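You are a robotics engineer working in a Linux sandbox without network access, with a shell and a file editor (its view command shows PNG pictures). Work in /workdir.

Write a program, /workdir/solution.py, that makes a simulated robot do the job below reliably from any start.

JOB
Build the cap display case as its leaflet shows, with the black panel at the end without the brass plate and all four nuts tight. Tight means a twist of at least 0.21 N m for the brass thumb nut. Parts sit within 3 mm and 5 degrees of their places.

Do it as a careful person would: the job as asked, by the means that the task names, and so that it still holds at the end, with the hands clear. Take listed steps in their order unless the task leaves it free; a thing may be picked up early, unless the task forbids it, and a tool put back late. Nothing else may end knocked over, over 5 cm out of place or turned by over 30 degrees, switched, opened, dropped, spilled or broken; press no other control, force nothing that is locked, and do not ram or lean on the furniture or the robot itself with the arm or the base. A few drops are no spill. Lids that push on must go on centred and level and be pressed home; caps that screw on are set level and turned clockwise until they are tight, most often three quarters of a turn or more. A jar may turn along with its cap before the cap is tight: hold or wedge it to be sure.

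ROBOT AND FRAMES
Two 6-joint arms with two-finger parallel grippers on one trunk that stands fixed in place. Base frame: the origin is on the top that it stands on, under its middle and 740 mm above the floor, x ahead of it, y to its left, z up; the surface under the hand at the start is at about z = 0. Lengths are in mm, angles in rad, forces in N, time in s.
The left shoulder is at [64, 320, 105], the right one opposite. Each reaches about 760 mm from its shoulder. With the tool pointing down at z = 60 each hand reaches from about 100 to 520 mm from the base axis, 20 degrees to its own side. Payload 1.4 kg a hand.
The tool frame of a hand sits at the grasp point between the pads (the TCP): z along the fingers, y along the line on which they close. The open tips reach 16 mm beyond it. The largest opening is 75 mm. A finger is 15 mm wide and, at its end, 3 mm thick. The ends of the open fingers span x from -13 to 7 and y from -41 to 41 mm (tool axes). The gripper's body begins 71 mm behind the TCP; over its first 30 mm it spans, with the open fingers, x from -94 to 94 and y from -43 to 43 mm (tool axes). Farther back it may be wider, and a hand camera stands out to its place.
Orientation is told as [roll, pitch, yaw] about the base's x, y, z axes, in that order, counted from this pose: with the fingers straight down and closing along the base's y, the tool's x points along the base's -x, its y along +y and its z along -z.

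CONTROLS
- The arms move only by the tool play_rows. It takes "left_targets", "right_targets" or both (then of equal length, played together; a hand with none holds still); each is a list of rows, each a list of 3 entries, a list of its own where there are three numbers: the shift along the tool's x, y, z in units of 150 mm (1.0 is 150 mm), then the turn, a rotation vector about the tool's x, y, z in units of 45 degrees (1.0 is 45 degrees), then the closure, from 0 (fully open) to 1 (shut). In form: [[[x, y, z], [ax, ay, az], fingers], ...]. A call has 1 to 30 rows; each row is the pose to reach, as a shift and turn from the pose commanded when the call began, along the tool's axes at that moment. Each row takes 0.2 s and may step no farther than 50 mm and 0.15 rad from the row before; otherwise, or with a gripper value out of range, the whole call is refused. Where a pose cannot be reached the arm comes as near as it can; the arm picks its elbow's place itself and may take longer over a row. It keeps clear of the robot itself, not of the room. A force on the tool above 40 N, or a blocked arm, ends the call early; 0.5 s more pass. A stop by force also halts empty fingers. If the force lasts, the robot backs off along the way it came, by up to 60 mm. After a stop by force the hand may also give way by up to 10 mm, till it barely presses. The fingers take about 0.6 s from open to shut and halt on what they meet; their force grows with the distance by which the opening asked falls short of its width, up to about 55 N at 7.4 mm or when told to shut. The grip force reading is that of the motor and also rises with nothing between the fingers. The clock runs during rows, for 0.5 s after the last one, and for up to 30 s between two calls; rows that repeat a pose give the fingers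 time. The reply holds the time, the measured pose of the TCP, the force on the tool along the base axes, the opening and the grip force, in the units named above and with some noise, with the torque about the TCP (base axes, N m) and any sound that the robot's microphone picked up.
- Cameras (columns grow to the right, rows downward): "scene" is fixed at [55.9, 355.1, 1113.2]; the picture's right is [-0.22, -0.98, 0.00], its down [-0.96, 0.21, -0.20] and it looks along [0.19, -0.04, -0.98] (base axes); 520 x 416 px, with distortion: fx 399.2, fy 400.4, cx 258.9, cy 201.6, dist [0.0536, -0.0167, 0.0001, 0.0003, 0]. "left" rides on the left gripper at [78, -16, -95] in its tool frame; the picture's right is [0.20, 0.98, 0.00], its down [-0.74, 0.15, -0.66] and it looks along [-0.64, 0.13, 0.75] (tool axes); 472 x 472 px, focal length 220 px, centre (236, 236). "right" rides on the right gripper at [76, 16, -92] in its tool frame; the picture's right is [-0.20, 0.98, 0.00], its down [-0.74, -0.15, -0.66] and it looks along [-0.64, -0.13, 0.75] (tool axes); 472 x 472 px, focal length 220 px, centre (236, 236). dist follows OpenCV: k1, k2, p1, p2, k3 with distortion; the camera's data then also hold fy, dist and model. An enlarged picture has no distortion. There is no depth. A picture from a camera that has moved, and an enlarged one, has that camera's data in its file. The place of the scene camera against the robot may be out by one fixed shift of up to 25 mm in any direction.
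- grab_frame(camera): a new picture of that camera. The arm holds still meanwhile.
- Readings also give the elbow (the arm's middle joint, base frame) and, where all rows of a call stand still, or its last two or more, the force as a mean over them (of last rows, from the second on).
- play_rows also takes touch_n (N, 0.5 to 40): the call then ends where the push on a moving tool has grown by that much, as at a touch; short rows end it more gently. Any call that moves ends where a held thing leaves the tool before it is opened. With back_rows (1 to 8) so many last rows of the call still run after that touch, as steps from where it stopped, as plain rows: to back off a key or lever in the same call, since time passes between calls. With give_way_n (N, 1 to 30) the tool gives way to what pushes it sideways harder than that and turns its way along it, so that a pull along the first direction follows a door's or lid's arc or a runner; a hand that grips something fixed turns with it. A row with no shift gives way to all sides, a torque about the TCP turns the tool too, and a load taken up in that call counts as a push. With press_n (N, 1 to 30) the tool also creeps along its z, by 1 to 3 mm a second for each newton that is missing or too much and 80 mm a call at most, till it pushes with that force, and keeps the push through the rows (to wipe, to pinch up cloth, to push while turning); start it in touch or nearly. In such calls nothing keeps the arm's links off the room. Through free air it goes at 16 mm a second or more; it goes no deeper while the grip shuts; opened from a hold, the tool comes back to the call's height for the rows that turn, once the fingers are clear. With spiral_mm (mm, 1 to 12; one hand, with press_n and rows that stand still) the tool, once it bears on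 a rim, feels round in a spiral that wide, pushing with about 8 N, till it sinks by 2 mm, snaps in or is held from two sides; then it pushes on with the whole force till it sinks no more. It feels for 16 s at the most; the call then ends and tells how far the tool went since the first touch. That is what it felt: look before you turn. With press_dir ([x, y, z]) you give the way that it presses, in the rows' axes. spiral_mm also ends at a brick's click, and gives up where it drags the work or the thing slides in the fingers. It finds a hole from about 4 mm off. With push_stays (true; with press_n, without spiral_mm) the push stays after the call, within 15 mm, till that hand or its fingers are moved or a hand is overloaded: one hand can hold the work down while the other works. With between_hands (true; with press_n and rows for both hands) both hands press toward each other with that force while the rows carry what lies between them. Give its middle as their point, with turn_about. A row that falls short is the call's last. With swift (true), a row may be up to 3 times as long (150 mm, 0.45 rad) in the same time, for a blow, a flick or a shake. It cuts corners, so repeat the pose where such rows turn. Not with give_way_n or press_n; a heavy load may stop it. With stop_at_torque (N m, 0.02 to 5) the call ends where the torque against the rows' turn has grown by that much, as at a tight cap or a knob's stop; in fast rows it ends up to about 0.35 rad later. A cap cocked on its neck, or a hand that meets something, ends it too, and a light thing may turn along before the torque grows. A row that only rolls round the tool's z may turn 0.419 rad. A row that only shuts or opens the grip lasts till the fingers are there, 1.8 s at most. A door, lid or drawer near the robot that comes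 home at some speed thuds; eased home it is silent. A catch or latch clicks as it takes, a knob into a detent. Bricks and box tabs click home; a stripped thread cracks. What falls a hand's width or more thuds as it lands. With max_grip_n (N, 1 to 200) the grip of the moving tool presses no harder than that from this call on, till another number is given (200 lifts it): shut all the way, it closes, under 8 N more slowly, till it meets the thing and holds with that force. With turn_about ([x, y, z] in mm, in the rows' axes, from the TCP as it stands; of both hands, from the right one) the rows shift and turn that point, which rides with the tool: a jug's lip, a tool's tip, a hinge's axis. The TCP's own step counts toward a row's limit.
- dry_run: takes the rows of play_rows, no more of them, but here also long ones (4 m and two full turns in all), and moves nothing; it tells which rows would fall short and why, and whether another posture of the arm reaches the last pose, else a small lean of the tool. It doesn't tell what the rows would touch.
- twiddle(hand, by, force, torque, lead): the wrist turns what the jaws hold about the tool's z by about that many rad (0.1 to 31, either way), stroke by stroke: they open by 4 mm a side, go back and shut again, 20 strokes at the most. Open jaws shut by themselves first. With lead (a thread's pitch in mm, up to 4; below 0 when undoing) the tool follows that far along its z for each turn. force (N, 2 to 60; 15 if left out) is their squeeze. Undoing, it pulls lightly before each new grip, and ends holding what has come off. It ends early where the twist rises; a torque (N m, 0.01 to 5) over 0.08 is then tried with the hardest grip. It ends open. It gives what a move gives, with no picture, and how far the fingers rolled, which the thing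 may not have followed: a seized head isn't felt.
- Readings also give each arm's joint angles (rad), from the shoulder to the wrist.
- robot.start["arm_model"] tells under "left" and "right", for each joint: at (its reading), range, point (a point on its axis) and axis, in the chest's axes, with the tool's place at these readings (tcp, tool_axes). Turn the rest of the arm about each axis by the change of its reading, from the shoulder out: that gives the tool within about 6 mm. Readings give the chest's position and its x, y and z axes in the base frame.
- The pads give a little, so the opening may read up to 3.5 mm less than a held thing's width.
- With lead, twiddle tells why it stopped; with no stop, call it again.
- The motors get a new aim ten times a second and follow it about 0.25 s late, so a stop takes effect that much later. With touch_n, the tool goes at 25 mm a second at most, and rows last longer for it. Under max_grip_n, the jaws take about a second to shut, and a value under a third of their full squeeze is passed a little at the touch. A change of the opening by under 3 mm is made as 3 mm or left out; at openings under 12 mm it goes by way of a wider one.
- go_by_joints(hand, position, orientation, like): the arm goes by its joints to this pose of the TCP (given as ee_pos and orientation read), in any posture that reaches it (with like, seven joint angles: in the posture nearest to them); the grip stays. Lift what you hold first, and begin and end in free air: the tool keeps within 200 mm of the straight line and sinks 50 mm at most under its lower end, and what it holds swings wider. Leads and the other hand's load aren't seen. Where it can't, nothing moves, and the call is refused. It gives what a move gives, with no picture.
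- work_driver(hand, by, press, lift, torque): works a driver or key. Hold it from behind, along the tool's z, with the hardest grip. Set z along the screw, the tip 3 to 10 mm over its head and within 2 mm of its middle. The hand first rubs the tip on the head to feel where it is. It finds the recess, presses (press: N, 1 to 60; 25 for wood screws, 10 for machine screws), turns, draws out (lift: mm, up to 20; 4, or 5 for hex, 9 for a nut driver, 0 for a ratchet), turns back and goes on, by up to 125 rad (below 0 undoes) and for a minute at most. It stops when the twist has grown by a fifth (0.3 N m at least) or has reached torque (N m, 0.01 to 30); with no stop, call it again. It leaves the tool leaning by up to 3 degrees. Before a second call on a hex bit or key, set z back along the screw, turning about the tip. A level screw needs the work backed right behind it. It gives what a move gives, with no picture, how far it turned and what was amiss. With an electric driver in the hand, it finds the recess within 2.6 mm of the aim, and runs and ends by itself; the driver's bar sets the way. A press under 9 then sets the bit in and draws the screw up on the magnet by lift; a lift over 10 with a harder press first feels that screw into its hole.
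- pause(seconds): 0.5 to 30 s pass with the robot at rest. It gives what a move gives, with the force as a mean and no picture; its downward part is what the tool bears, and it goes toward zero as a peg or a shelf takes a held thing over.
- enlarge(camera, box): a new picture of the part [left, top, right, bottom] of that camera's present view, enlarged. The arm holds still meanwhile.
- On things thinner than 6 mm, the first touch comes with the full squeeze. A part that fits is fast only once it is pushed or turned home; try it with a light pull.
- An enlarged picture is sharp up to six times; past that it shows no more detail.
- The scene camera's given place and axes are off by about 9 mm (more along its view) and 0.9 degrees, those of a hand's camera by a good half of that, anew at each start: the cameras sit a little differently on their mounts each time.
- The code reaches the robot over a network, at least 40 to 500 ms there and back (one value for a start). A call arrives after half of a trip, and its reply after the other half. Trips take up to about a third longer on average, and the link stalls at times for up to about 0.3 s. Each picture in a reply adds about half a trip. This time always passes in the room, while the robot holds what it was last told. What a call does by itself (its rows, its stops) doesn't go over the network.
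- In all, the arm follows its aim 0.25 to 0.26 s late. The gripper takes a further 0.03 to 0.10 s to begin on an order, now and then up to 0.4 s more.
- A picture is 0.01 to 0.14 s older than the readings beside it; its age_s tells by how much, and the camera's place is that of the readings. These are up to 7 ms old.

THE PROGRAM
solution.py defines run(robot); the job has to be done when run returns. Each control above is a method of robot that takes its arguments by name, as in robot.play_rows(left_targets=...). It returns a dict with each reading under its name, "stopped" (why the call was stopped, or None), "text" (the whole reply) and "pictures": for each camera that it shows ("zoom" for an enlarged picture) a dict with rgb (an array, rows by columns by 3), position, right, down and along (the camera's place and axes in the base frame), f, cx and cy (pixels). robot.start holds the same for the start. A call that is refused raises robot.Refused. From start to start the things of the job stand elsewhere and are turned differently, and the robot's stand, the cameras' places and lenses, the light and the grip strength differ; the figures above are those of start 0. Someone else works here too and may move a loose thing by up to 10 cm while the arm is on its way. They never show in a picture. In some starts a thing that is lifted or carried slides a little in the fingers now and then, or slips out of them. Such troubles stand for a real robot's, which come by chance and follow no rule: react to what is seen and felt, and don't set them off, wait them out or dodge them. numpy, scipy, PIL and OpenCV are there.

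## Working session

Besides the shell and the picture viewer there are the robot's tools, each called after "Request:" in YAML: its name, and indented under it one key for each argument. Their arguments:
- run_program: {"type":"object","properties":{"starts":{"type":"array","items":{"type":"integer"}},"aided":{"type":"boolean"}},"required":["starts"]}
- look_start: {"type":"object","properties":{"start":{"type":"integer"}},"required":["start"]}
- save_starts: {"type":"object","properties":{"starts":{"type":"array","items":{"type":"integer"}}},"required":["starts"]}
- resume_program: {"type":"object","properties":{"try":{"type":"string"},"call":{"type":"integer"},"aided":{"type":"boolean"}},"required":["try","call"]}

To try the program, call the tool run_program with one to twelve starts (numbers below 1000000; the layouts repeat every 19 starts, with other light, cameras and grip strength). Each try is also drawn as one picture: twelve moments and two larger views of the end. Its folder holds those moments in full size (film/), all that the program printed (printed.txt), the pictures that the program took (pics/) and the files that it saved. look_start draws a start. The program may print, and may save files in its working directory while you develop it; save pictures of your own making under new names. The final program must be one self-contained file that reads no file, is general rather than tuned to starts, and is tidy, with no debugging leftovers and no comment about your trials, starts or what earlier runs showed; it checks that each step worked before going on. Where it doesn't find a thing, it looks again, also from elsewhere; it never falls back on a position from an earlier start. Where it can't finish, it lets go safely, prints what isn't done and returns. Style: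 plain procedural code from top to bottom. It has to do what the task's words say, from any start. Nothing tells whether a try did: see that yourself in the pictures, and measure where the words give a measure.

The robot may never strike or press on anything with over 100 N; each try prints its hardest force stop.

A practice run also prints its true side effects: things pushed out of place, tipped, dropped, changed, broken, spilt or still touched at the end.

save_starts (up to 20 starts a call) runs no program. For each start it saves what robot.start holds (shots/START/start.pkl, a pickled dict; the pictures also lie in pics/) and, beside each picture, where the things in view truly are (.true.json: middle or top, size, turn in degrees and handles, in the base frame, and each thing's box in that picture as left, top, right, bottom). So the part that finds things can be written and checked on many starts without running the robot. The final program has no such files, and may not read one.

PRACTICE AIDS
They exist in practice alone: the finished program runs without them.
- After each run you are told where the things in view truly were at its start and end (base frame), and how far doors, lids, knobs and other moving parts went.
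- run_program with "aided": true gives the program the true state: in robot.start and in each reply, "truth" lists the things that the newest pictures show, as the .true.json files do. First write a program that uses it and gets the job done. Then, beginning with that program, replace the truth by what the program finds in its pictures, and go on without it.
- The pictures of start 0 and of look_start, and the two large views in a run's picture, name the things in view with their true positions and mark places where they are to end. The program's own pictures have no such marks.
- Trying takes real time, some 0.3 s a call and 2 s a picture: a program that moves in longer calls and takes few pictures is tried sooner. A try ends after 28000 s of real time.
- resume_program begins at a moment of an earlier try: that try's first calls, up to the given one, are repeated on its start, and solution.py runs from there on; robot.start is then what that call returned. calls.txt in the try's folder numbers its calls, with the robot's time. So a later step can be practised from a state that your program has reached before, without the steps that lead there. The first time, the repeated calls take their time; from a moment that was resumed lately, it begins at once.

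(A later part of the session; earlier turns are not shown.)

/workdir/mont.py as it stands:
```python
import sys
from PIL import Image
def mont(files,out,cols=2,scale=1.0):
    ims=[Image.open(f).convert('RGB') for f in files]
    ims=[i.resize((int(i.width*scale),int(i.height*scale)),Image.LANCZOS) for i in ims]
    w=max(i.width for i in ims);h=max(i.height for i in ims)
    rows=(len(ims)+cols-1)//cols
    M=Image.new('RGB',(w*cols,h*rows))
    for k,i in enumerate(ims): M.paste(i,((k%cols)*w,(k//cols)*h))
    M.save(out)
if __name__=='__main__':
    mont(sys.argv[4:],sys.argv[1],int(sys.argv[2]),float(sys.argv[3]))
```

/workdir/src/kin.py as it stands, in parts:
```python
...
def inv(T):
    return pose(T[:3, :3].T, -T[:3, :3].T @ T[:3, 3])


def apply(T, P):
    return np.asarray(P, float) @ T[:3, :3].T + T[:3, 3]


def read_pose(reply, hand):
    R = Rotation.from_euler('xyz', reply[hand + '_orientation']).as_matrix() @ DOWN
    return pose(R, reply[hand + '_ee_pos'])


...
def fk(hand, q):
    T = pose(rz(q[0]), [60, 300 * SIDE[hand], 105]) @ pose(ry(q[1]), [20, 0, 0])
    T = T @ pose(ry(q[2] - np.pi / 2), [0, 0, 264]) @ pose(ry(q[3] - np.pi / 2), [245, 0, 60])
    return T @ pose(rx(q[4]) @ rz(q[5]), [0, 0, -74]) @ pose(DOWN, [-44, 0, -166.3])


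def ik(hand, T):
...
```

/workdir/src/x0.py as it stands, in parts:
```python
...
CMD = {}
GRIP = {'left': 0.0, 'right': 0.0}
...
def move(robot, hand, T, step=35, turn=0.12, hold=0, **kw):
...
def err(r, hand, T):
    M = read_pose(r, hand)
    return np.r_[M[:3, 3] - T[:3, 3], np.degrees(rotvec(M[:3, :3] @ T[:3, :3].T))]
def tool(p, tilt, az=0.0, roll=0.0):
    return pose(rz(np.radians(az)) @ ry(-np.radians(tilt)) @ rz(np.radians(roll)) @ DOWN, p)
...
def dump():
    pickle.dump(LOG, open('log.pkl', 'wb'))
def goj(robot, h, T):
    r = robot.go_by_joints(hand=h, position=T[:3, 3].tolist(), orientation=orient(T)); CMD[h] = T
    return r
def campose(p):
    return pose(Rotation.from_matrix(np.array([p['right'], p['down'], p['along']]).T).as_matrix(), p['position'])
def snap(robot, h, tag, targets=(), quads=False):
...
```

View /workdir/tmp/a.png

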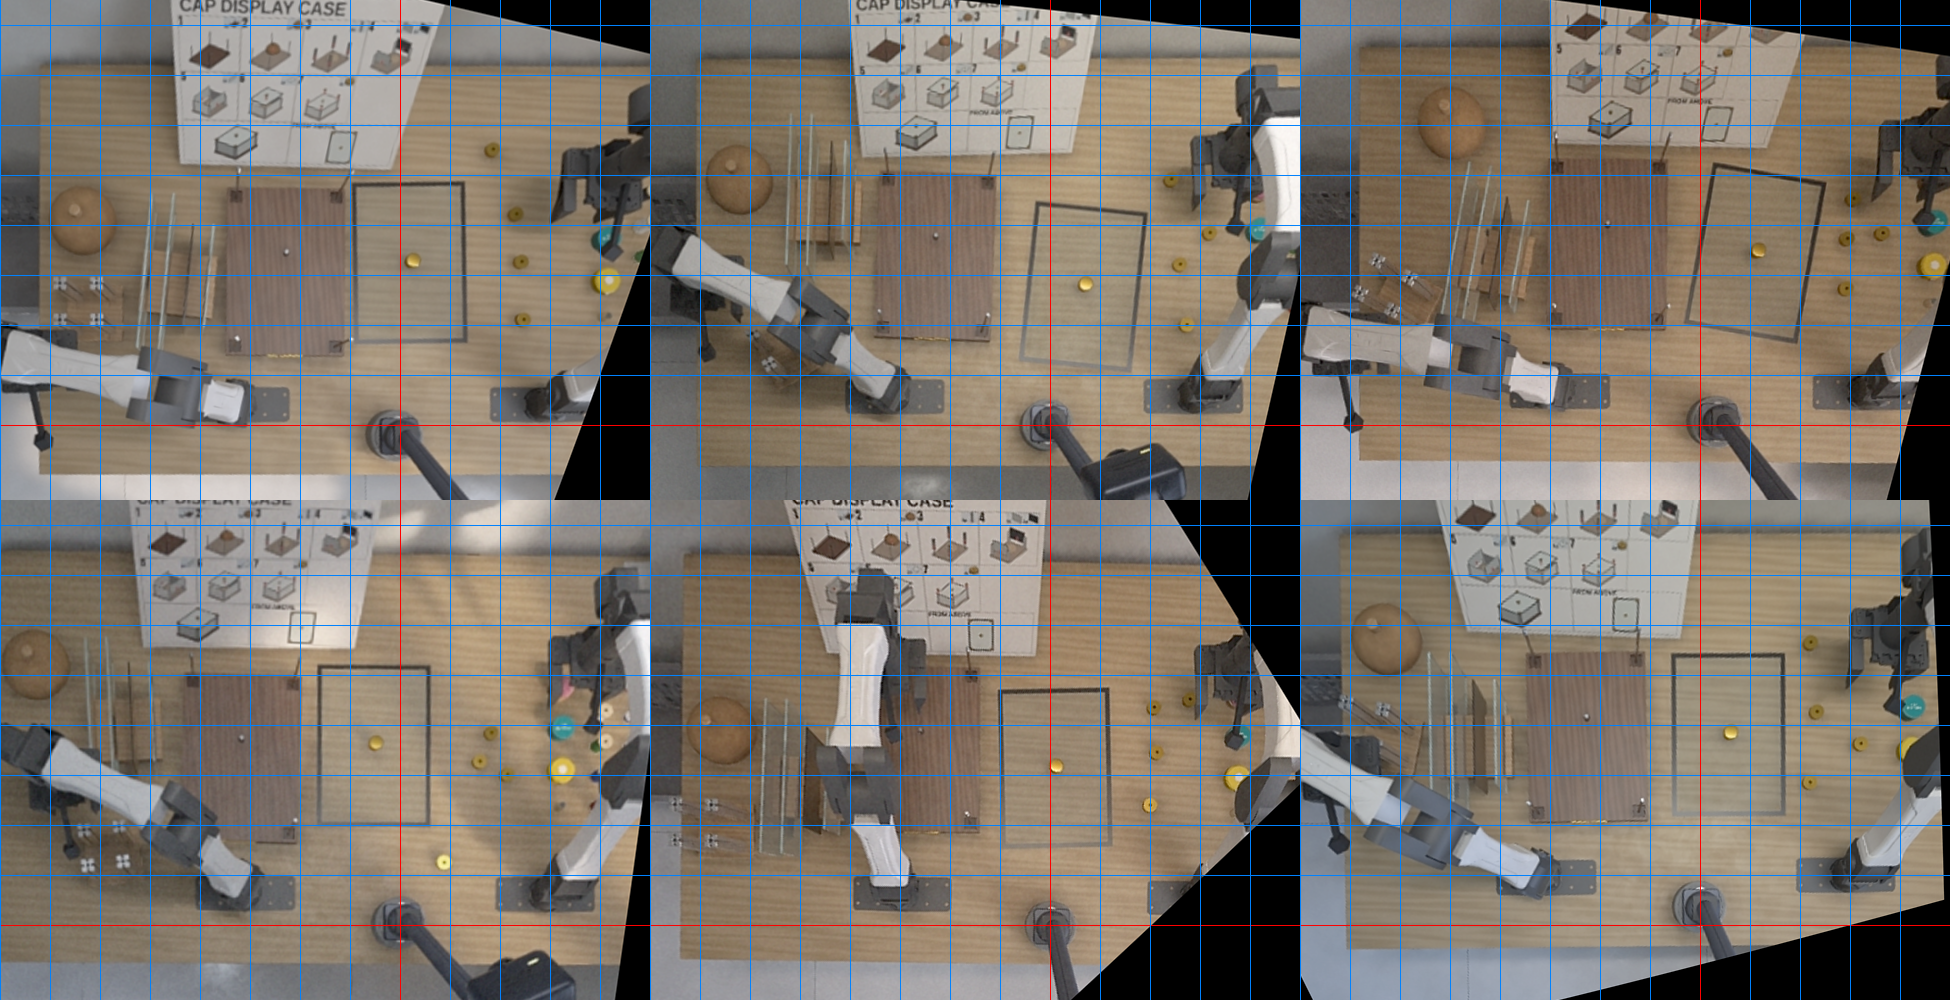

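```bash
cd /workdir; cat > src/e6.py <<'E'
def run(robot):
    h = 'left'
    out = open('out.txt', 'w')
    def tru(tag, r):
        t = robot.grab_frame(camera='scene')['truth']
        print(tag, r['left_ee_pos'], r['left_orientation'], r['left_ft_force'], r['left_wrist_torque'], r['left_gripper_width'], r['left_grasp_force'], err(r, h, CMD[h]), [(x['centre'], x['yaw']) for x in t if 'plinth' in x['name'] or 'lid' in x['name']], file=out)
    CMD[h] = read_pose(robot.start, h)
    T = CMD[h].copy(); T[2, 3] = 160
    move(robot, h, T)
    goj(robot, h, tool([150, 620, 260], 35, 60))
    goj(robot, h, tool([350, 300, 260], 30, 0))
    move(robot, h, tool([352, 222, 200], 15, -15))
    move(robot, h, tool([352, 222, 110], 0, -15)); snap(robot, h, 'peg', [([356, 222, 30], 4)])
    GRIP[h] = .5
    move(robot, h, tool([352, 222, 60], 0, -15), step=10); snap(robot, h, 'peg', [([356, 222, 30], 4)])
    r = move(robot, h, tool([352, 222, 36], 0, -15), step=5, touch_n=4); print(r['stopped'], file=out); tru('down', r); snap(robot, h, 'peg', [([356, 222, 30], 4)])
    GRIP[h] = 1
    r = move(robot, h, CMD[h], hold=4); tru('grip', r); snap(robot, h, 'peg', [([356, 222, 30], 4)])
    for k in range(8):
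        T = CMD[h].copy(); T[:2, 3] += [-5, -12]
        r = move(robot, h, T, step=4); tru('drag', r)
    GRIP[h] = .5
    r = move(robot, h, read_pose(r, h), hold=3)
    T = CMD[h].copy(); T[2, 3] += 60
    r = move(robot, h, T); tru('end', r)
    goj(robot, h, tool([420, 330, 330], 82, 0))
    sc = robot.start['pictures']['scene']
    for roll in (0, 90, 110):
        move(robot, h, tool([420, 330, 330], 82, 0, roll)); r = robot.pause(seconds=.5)
        c = apply(inv(campose(sc)), apply(CMD[h], [60, -16, -100])); u, v = sc['f'] * c[:2] / c[2] + [sc['cx'], sc['cy']]
        robot.enlarge(camera='scene', box=[int(u - 43), int(v - 34), int(u + 43), int(v + 34)])
    out.close()
    dump()
E
cat src/kin.py src/x0.py src/e6.py > solution.py
```

```text
(no output)
```

Request:
run_program:
  starts: [3]
  aided: true

```text
start 3: the program ran to its end; ended at 41 s after 51 calls; force stops 0; side effects: none; picture: runs/008_start3/film.png
truly, at the start (base frame, mm): case plinth middle [332.0, 221.0, 79.0], turned -88.0 degrees; slotted post middle [143.0, 631.0, 76.0], turned -104.0 degrees; slotted post middle [205.0, 615.0, 76.0], turned -104.0 degrees; slotted post middle [128.0, 569.0, 76.0], turned -104.0 degrees; slotted post middle [190.0, 553.0, 76.0], turned -104.0 degrees; short panel middle [350.0, 376.0, 68.0], turned 3.0 degrees; back panel middle [348.0, 414.0, 68.0], turned 3.0 degrees; long panel middle [346.0, 452.0, 68.0], turned 3.0 degrees; long panel middle [344.0, 490.0, 68.0], turned 3.0 degrees; cap block middle [369.0, 616.0, 41.0], turned -65.0 degrees; case lid middle [336.0, -40.0, 14.0], turned -89.0 degrees; brass thumb nut middle [266.0, -344.0, 7.0], turned -29.0 degrees; brass thumb nut middle [247.0, -203.0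, 7.0], turned 135.0 degrees; brass thumb nut middle [315.0, -238.0, 7.0], turned 91.0 degrees; brass thumb nut middle [564.0, -258.0, 7.0], turned -128.0 degrees; post holder middle [166.0, 592.0, 14.0], turned -104.0 degrees
truly, at the end (base frame, mm): case plinth middle [331.0, 219.0, 79.0], turned -88.0 degrees; slotted post middle [143.0, 631.0, 76.0], turned -104.0 degrees; slotted post middle [205.0, 615.0, 76.0], turned -104.0 degrees; slotted post middle [128.0, 569.0, 76.0], turned -104.0 degrees; slotted post middle [190.0, 553.0, 76.0], turned -104.0 degrees; short panel middle [350.0, 376.0, 68.0], turned 3.0 degrees; back panel middle [348.0, 414.0, 68.0], turned 3.0 degrees; long panel middle [346.0, 452.0, 68.0], turned 3.0 degrees; long panel middle [344.0, 490.0, 68.0], turned 3.0 degrees; cap block middle [369.0, 616.0, 41.0], turned -65.0 degrees; case lid middle [336.0, -40.0, 14.0], turned -89.0 degrees; brass thumb nut middle [266.0, -344.0, 7.0], turned -29.0 degrees; brass thumb nut middle [247.0, -203.0, 7.0], turned 135.0 degrees; brass thumb nut middle [315.0, -238.0, 7.0], turned 91.0 degrees; brass thumb nut middle [564.0, -258.0, 7.0], turned -128.0 degrees; button tin middle [388.0, -425.0, 13.0], turned -90.0 degrees
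STOPPED stopped in row 4 (left hand): the held thing left the tool; the commanded pose is now the measured one
```

```bash
cd /workdir; cat runs/008*/out.txt; python3 mont.py tmp/a.png 4 0.9 runs/008*/pics/*zoom.png runs/008*/film/11*
```

```text
None
down [352.5, 221.9, 40.9] [0.002, -0.012, -0.262] [0.9, -0.2, 0.8] [0.07, 0.01, 0.0] 38.1 0.2 [ 0.5  -0.1   4.9  -0.07 -0.69 -0.01] [([332.0, 221.0, 79.0], -88.0), ([336.0, -40.0, 14.0], -89.0)]
grip [353.0, 225.9, 40.1] [0.012, -0.01, -0.26] [-0.4, 0.7, 2.1] [0.04, -0.04, 0.02] 11.2 53.3 [ 1.    3.9   4.1   0.52 -0.73  0.11] [([332.0, 221.0, 79.0], -88.0), ([336.0, -40.0, 14.0], -89.0)]
drag [352.6, 224.6, 40.2] [0.04, -0.011, -0.257] [0.5, 5.1, 1.5] [-0.2, 0.06, 0.06] 11.2 53.1 [ 5.6  14.6   4.2   2.05 -1.2   0.29] [([332.0, 221.0, 79.0], -88.0), ([336.0, -40.0, 14.0], -89.0)]
drag [352.3, 222.6, 40.4] [0.08, -0.014, -0.249] [3.4, 6.9, 1.6] [-0.08, 0.32, 0.17] 11.2 53.0 [10.3  24.6   4.4   4.23 -1.93  0.77] [([332.0, 220.0, 79.0], -88.0), ([336.0, -40.0, 14.0], -89.0)]
drag [338.4, 190.7, 40.1] [0.011, 0.0, -0.264] [-0.9, 0.9, 0.2] [0.01, 0.0, -0.03] 0.0 41.2 [ 1.4   4.7   4.1   0.61 -0.16 -0.13] [([331.0, 219.0, 79.0], -88.0), ([336.0, -40.0, 14.0], -89.0)]
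drag [334.5, 180.8, 40.3] [0.011, -0.002, -0.266] [0.2, 0.1, -0.6] [-0.02, 0.01, 0.0] 0.0 40.6 [ 2.5   6.8   4.3   0.58 -0.28 -0.24] [([331.0, 219.0, 79.0], -88.0), ([336.0, -40.0, 14.0], -89.0)]
drag [328.6, 167.9, 40.4] [0.011, -0.002, -0.266] [0.2, 0.9, -0.8] [0.01, -0.01, -0.01] 0.0 41.1 [ 1.6   5.9   4.4   0.58 -0.28 -0.24] [([331.0, 219.0, 79.0], -88.0), ([336.0, -40.0, 14.0], -89.0)]
drag [322.9, 156.5, 40.4] [0.011, -0.002, -0.266] [-0.7, 1.0, 0.3] [-0.01, -0.03, -0.03] 0.0 41.4 [ 0.9   6.5   4.4   0.58 -0.28 -0.24] [([331.0, 219.0, 79.0], -88.0), ([336.0, -40.0, 14.0], -89.0)]
drag [318.2, 146.1, 40.3] [0.014, -0.003, -0.267] [0.0, 1.7, 0.3] [0.01, -0.03, -0.03] 0.0 40.4 [ 1.2   8.1   4.3   0.73 -0.38 -0.3 ] [([331.0, 219.0, 79.0], -88.0), ([336.0, -40.0, 14.0], -89.0)]
drag [314.5, 134.6, 40.4] [0.017, -0.005, -0.267] [-1.5, 1.0, -0.4] [-0.01, -0.01, 0.01] 0.0 41.2 [ 2.5   8.6   4.4   0.87 -0.53 -0.3 ] [([331.0, 219.0, 79.0], -88.0), ([336.0, -40.0, 14.0], -89.0)]
end [315.9, 142.2, 97.2] [0.042, 0.003, -0.267] [-0.3, -0.6, -1.3] [0.01, -0.03, -0.01] 38.1 0.1 [ 1.4   7.6  -3.2   1.5   0.06  0.  ] [([331.0, 219.0, 79.0], -88.0), ([336.0, -40.0, 14.0], -89.0)]
```

View /workdir/tmp/a.png

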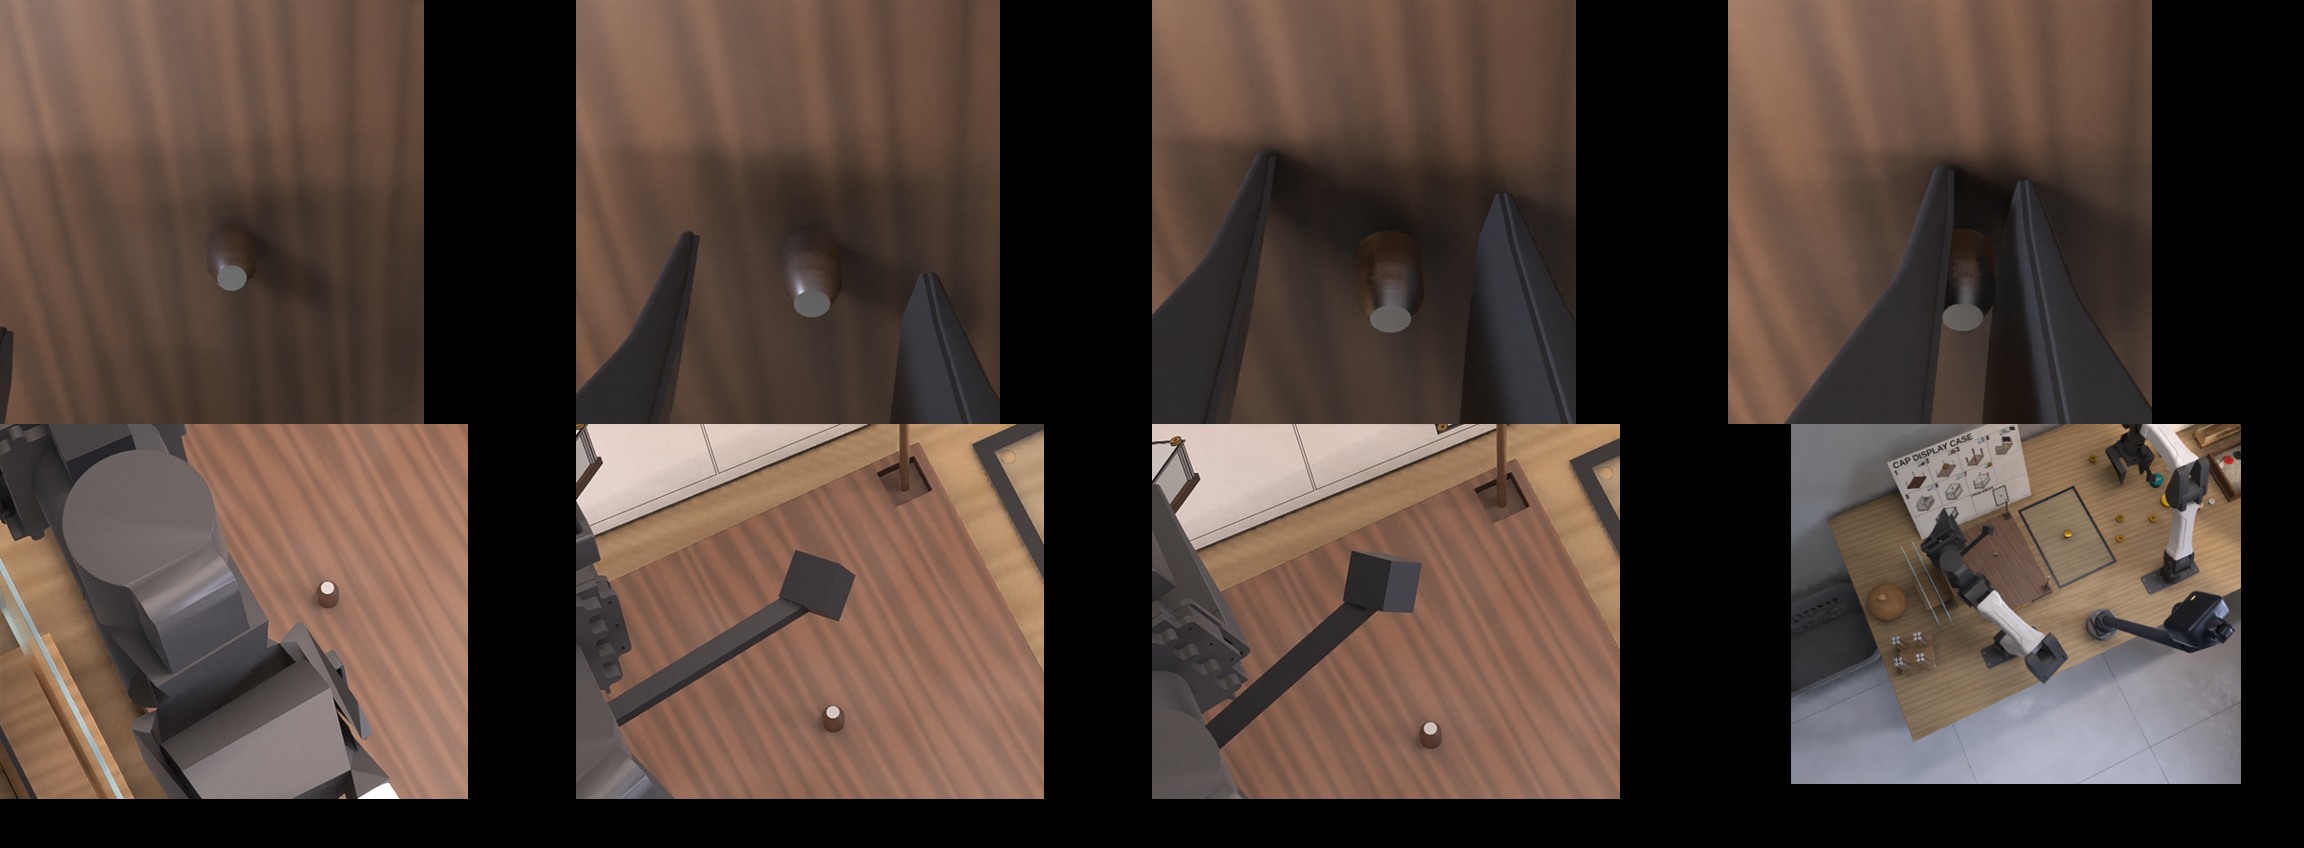

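```bash
cd /workdir; cat > src/e6.py <<'E'
def run(robot):
    h = 'left'
    out = open('out.txt', 'w')
    def tru(tag, r):
        t = robot.grab_frame(camera='scene')['truth']
        print(tag, r['left_ee_pos'], r['left_ft_force'], r['left_gripper_width'], (ik(h, CMD[h]) - ik(h, read_pose(r, h))) * 1000, [(x['centre'], x['yaw'], x['tilt']) for x in t if 'plinth' in x['name']], file=out)
    CMD[h] = read_pose(robot.start, h)
    T = CMD[h].copy(); T[2, 3] = 160
    move(robot, h, T)
    goj(robot, h, tool([150, 620, 260], 35, 60))
    goj(robot, h, tool([350, 300, 260], 30, 0))
    move(robot, h, tool([352, 222, 200], 15, -15))
    GRIP[h] = .5
    move(robot, h, tool([357, 228, 110], 0, -15))
    move(robot, h, tool([357, 228, 33], 0, -15), step=10, hold=2)
    GRIP[h] = 1
    r = move(robot, h, CMD[h], hold=4); tru('grip', r)
    want = read_pose(r, h); bias = np.zeros(6)
    for k in range(12):
        want[:2, 3] += [-2, -9]
        bias += .5 * np.clip(ik(h, want) - ik(h, read_pose(r, h)), -.05, .05) * (k < 8)
        r = move(robot, h, fk(h, ik(h, want) + bias), step=5); tru('drag', r)
        if r['stopped']: CMD[h] = read_pose(r, h); break
    r = move(robot, h, read_pose(r, h), hold=3)
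    GRIP[h] = .5
    r = move(robot, h, CMD[h], hold=3)
    T = CMD[h].copy(); T[2, 3] += 90
    r = move(robot, h, T); tru('end', r)
    out.close()
E
cat src/kin.py src/x0.py src/e6.py > solution.py; python3 - <<'E'
import numpy as np,glob
np.set_printoptions(precision=1,suppress=True)
for b in range(3):
  o=[]
  for f in sorted(glob.glob('runs/*/hyst.npy')):
    H=np.load(f);n=len(H)//3;H=H[b*n:(b+1)*n]
    e=(H[:,1:7]-H[:,7:13])*1000*[1,1,-1,1,1,1]
    up=e[32:37].mean(0);dn=e[13:21].mean(0);fast=(e[39:43].mean(0)+e[47:51].mean(0))/2-e[43:47].mean(0)
    o.append(np.r_[(up-dn)/2,fast/2,(up+dn)/2])
  print(H[0,1:7],np.mean(o,0),'\n',np.std(o,0))
E
```

```text
[ 0.4 -0.3  1.6  1.2 -0.  -0. ] [ 1.2  5.6  7.   6.4  8.7  8.2  3.7  7.2  7.8  6.6  5.9  5.8 -1.6 -2.1
 -1.  -2.5  0.6  1.1] 
 [1.4 1.1 1.  1.  1.9 1.2 0.9 0.6 0.5 1.4 0.8 0.5 0.7 1.3 1.8 1.2 0.7 0.4]
[-0.4  0.3  1.1  1.1  0.1  0.2] [ 4.1 10.8  6.1  4.7  6.   6.6  4.2  8.2  7.5  5.4  5.9  5.7  0.3 -2.2
  0.2 -2.1 -0.6 -1.1] 
 [0.4 2.2 4.  2.8 0.6 0.3 0.3 0.8 1.3 1.4 0.4 1.1 1.  0.6 1.3 0.5 1.1 0.5]
[-0.6 -0.5  1.8  1.4  0.   0. ] [ 3.6  4.8  8.8  8.1  5.7  5.7  3.2  5.9  7.8  6.1  5.2  5.9  0.4 -2.6
 -0.4 -1.2 -0.6 -1.3] 
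 [0.5 0.7 0.7 0.9 1.4 0.8 1.4 0.9 0.4 1.  0.7 1.2 1.1 1.1 0.8 0.5 1.4 0.9]
```

Request:
run_program:
  starts: [3]
  aided: true

```text
start 3: the program ran to its end; ended at 31 s after 36 calls; force stops 0; side effects: none; picture: runs/009_start3/film.png
truly, at the start (base frame, mm): case plinth middle [332.0, 221.0, 79.0], turned -88.0 degrees; slotted post middle [143.0, 631.0, 76.0], turned -104.0 degrees; slotted post middle [205.0, 615.0, 76.0], turned -104.0 degrees; slotted post middle [128.0, 569.0, 76.0], turned -104.0 degrees; slotted post middle [190.0, 553.0, 76.0], turned -104.0 degrees; short panel middle [350.0, 376.0, 68.0], turned 3.0 degrees; back panel middle [348.0, 414.0, 68.0], turned 3.0 degrees; long panel middle [346.0, 452.0, 68.0], turned 3.0 degrees; long panel middle [344.0, 490.0, 68.0], turned 3.0 degrees; cap block middle [369.0, 616.0, 41.0], turned -65.0 degrees; case lid middle [336.0, -40.0, 14.0], turned -89.0 degrees; brass thumb nut middle [266.0, -344.0, 7.0], turned -29.0 degrees; brass thumb nut middle [247.0, -203.0, 7.0], turned 135.0 degrees; brass thumb nut middle [315.0, -238.0, 7.0], turned 91.0 degrees; brass thumb nut middle [564.0, -258.0, 7.0], turned -128.0 degrees; post holder middle [166.0, 592.0, 14.0], turned -104.0 degrees
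truly, at the end (base frame, mm): case plinth middle [303.0, 120.0, 79.0], turned -96.0 degrees; slotted post middle [143.0, 631.0, 76.0], turned -104.0 degrees; slotted post middle [205.0, 615.0, 76.0], turned -104.0 degrees; slotted post middle [128.0, 569.0, 76.0], turned -104.0 degrees; slotted post middle [190.0, 553.0, 76.0], turned -104.0 degrees; short panel middle [350.0, 376.0, 68.0], turned 3.0 degrees; back panel middle [348.0, 414.0, 68.0], turned 3.0 degrees; long panel middle [346.0, 452.0, 68.0], turned 3.0 degrees; long panel middle [344.0, 490.0, 68.0], turned 3.0 degrees; cap block middle [369.0, 616.0, 41.0], turned -65.0 degrees; case lid middle [323.0, -114.0, 14.0], turned -96.0 degrees; brass thumb nut middle [266.0, -344.0, 7.0], turned -29.0 degrees; brass thumb nut middle [244.0, -228.0, 7.0], turned 152.0 degrees; brass thumb nut middle [315.0, -238.0, 7.0], turned 91.0 degrees; brass thumb nut middle [564.0, -258.0, 7.0], turned -128.0 degrees; button tin middle [388.0, -425.0, 13.0], turned -90.0 degrees
```

```bash
cd /workdir; cat runs/009*/out.txt
```

```text
grip [357.9, 226.4, 39.9] [-0.3, -0.5, 4.4] 11.2 [  3.74  14.42  11.11 -13.53   0.21  -3.54] [([332.0, 221.0, 79.0], -88.0, 0)]
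drag [357.0, 223.7, 40.1] [0.6, 3.3, 0.2] 11.2 [-21.33   0.96  -1.    -2.14 -22.81  14.33] [([332.0, 221.0, 79.0], -88.0, 0)]
drag [355.4, 216.8, 40.5] [-0.8, 7.0, 0.7] 11.5 [-28.55   3.15  -2.89  -4.65 -67.15  20.98] [([331.0, 215.0, 79.0], -89.0, 0)]
drag [352.6, 205.9, 40.7] [0.2, 7.1, 0.2] 11.5 [-32.86   6.55  -6.    -7.2  -94.11  31.21] [([328.0, 205.0, 79.0], -91.0, 0)]
drag [350.0, 195.5, 40.5] [0.6, 9.2, 1.0] 11.5 [ -38.34    9.01   -9.02  -10.39 -117.05   32.58] [([326.0, 196.0, 79.0], -92.0, 0)]
drag [347.3, 184.4, 40.8] [1.7, 8.7, 1.7] 11.5 [ -41.83   12.12  -11.09  -14.89 -134.95   36.98] [([323.0, 185.0, 79.0], -92.0, 0)]
drag [344.8, 174.4, 40.7] [0.9, 9.8, 1.1] 11.2 [ -46.8    13.27  -11.94  -21.35 -151.62   44.9 ] [([320.0, 176.0, 79.0], -93.0, 0)]
drag [341.2, 161.8, 41.0] [3.5, 10.6, 4.0] 11.5 [ -45.4    12.99   -9.66  -31.66 -162.25   42.95] [([317.0, 164.0, 79.0], -93.0, 0)]
drag [338.0, 150.6, 41.1] [2.7, 10.4, 5.1] 11.5 [ -44.42   14.07   -9.41  -40.09 -167.26   46.45] [([314.0, 153.0, 79.0], -94.0, 0)]
drag [335.9, 143.1, 41.2] [2.0, 11.6, 2.2] 11.5 [ -48.16   18.03  -14.17  -37.82 -167.38   48.19] [([312.0, 145.0, 79.0], -95.0, 0)]
drag [332.6, 134.5, 41.1] [2.3, 9.9, 5.3] 11.2 [ -44.1    18.47  -15.68  -40.97 -173.34   48.07] [([309.0, 137.0, 79.0], -95.0, 0)]
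drag [329.8, 126.4, 41.4] [1.7, 10.4, 2.3] 11.2 [ -46.73   20.24  -17.44  -43.22 -168.31   55.73] [([306.0, 128.0, 79.0], -95.0, 0)]
drag [326.8, 117.0, 41.4] [3.5, 10.9, 6.2] 11.2 [ -44.85   14.96  -11.25  -52.05 -167.65   50.85] [([303.0, 120.0, 79.0], -96.0, 0)]
end [327.4, 118.7, 125.2] [-0.3, 0.7, -0.4] 37.2 [ -0.48 -15.77  -6.06   2.5   -8.72   3.48] [([303.0, 120.0, 79.0], -96.0, 0)]
```

```bash
cd /workdir; ls; ls runs src; cat src/kin.py src/x0.py
```

```text
an0.py
an1.py
an2.py
an3.py
kin0.py
mont.py
pics
runs
shots
solution.py
src
start0
tmp
runs:
002_start0
003_start0
004_start0
005_start1
005_start17
005_start3
005_start9
006_start1
007_start0
008_start3
009_start3

src:
e1.py
e2.py
e3.py
e4.py
e5.py
e6.py
kin.py
x0.py
import numpy as np
import cv2
from scipy.spatial.transform import Rotation
from scipy.optimize import least_squares
from scipy import ndimage

DOWN = np.diag([-1.0, 1.0, -1.0])
SIDE = {'left': 1.0, 'right': -1.0}
FORE, FORE_UP = np.hypot(245.0, 60.0), np.arctan2(60.0, 245.0)
LOW = np.array([-2.58, -1.535, 0.035, -1.535, -1.535, -2.059])
HIGH = np.array([2.58, 2.059, 3.054, 1.535, 1.535, 2.059])


def rot(v):
    return cv2.Rodrigues(np.asarray(v, float))[0]


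def rotvec(R):
    return Rotation.from_matrix(R).as_rotvec()


def rx(a):
    return rot([a, 0, 0])


def ry(a):
    return rot([0, a, 0])


def rz(a):
    return rot([0, 0, a])


def pose(R=None, p=(0, 0, 0)):
    T = np.eye(4)
    if R is not None:
        T[:3, :3] = R
    T[:3, 3] = p
    return T


def inv(T):
    return pose(T[:3, :3].T, -T[:3, :3].T @ T[:3, 3])


def apply(T, P):
    return np.asarray(P, float) @ T[:3, :3].T + T[:3, 3]


def read_pose(reply, hand):
    R = Rotation.from_euler('xyz', reply[hand + '_orientation']).as_matrix() @ DOWN
    return pose(R, reply[hand + '_ee_pos'])


def read_joints(reply, hand):
    q, s = reply[hand + '_joint angles'], SIDE[hand]
    return np.array([-s * q[0], q[1], q[3], q[4], s * (q[5] - np.pi / 2), s * q[6]])


def fk(hand, q):
    T = pose(rz(q[0]), [60, 300 * SIDE[hand], 105]) @ pose(ry(q[1]), [20, 0, 0])
    T = T @ pose(ry(q[2] - np.pi / 2), [0, 0, 264]) @ pose(ry(q[3] - np.pi / 2), [245, 0, 60])
    return T @ pose(rx(q[4]) @ rz(q[5]), [0, 0, -74]) @ pose(DOWN, [-44, 0, -166.3])


def ik(hand, T):
    W = apply(T, [-44, 0, -166.3]) - [60, 300 * SIDE[hand], 105]
    a = np.arctan2(W[1], W[0])
    pitch, e, f = Rotation.from_matrix(rz(-a) @ T[:3, :3] @ DOWN).as_euler('YXZ')
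    r = np.hypot(W[0], W[1]) - 20 + 74 * np.sin(pitch)
    z = W[2] + 74 * np.cos(pitch)
    d = np.hypot(r, z)
    if not abs(264 - FORE) < d < 264 + FORE:
        return None
    b = np.arctan2(r, z) - np.arccos((264 ** 2 + d * d - FORE ** 2) / (2 * 264 * d))
    c = np.pi - np.arccos((264 ** 2 + FORE ** 2 - d * d) / (2 * 264 * FORE)) + FORE_UP
    return np.array([a, b, c, pitch - b - c + np.pi, e, f])


def margin(hand, T):
    q = ik(hand, T)
    return -1.0 if q is None else float(min((q - LOW).min(), (HIGH - q).min()))

import pickle, time, os
np.set_printoptions(precision=2, suppress=True, linewidth=200)
CMD = {}
GRIP = {'left': 0.0, 'right': 0.0}
LOG = []
def orient(T):
    return Rotation.from_matrix(T[:3, :3] @ DOWN).as_euler('xyz').tolist()
def row(hand, T, g=None):
    D = inv(CMD[hand]) @ T
    return [(D[:3, 3] / 150).tolist(), (rotvec(D[:3, :3]) / (np.pi / 4)).tolist(), GRIP[hand] if g is None else g]
def between(A, B, s):
    return pose(A[:3, :3] @ rot(s * rotvec(A[:3, :3].T @ B[:3, :3])), A[:3, 3] + s * (B[:3, 3] - A[:3, 3]))
def move(robot, hand, T, step=35, turn=0.12, hold=0, **kw):
    A = CMD[hand]
    n = max(1, int(np.ceil(max(np.linalg.norm(T[:3, 3] - A[:3, 3]) / step, np.linalg.norm(rotvec(A[:3, :3].T @ T[:3, :3])) / turn))))
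    P = [between(A, T, (i + 1) / n) for i in range(n)] + [T] * hold
    while P:
        part, P = P[:30], P[30:]
        r = robot.play_rows(**{hand + '_targets': [row(hand, X) for X in part]}, **kw)
        CMD[hand] = part[-1]
        if r['stopped']:
            print('STOPPED', r['stopped']); break
    return r
def err(r, hand, T):
    M = read_pose(r, hand)
    return np.r_[M[:3, 3] - T[:3, 3], np.degrees(rotvec(M[:3, :3] @ T[:3, :3].T))]
def tool(p, tilt, az=0.0, roll=0.0):
    return pose(rz(np.radians(az)) @ ry(-np.radians(tilt)) @ rz(np.radians(roll)) @ DOWN, p)
def keep(tag, r):
    LOG.append((tag, r))
def dump():
    pickle.dump(LOG, open('log.pkl', 'wb'))
def goj(robot, h, T):
    r = robot.go_by_joints(hand=h, position=T[:3, 3].tolist(), orientation=orient(T)); CMD[h] = T
    return r
def campose(p):
    return pose(Rotation.from_matrix(np.array([p['right'], p['down'], p['along']]).T).as_matrix(), p['position'])
def snap(robot, h, tag, targets=(), quads=False):
    r = robot.pause(seconds=0.5)
    p = robot.grab_frame(camera=h)['pictures'][h]
    pics = [p]
    C = inv(campose(p))
    for P, zoom in targets:
        c = apply(C, P); u, v = p['f'] * c[:2] / c[2] + [p['cx'], p['cy']]
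        w = 236 / zoom; u = np.clip(u, w, 472 - w); v = np.clip(v, w, 472 - w)
        pics.append(robot.enlarge(camera=h, box=[int(u - w), int(v - w), int(u + w), int(v + w)])['pictures']['zoom'])
    if quads:
        for b in ([0, 0, 236, 236], [236, 0, 472, 236]):
            pics.append(robot.enlarge(camera=h, box=b)['pictures']['zoom'])
    LOG.append(dict(tag=tag, hand=h, r=r, pics=pics, cmd=CMD[h].copy()))
```

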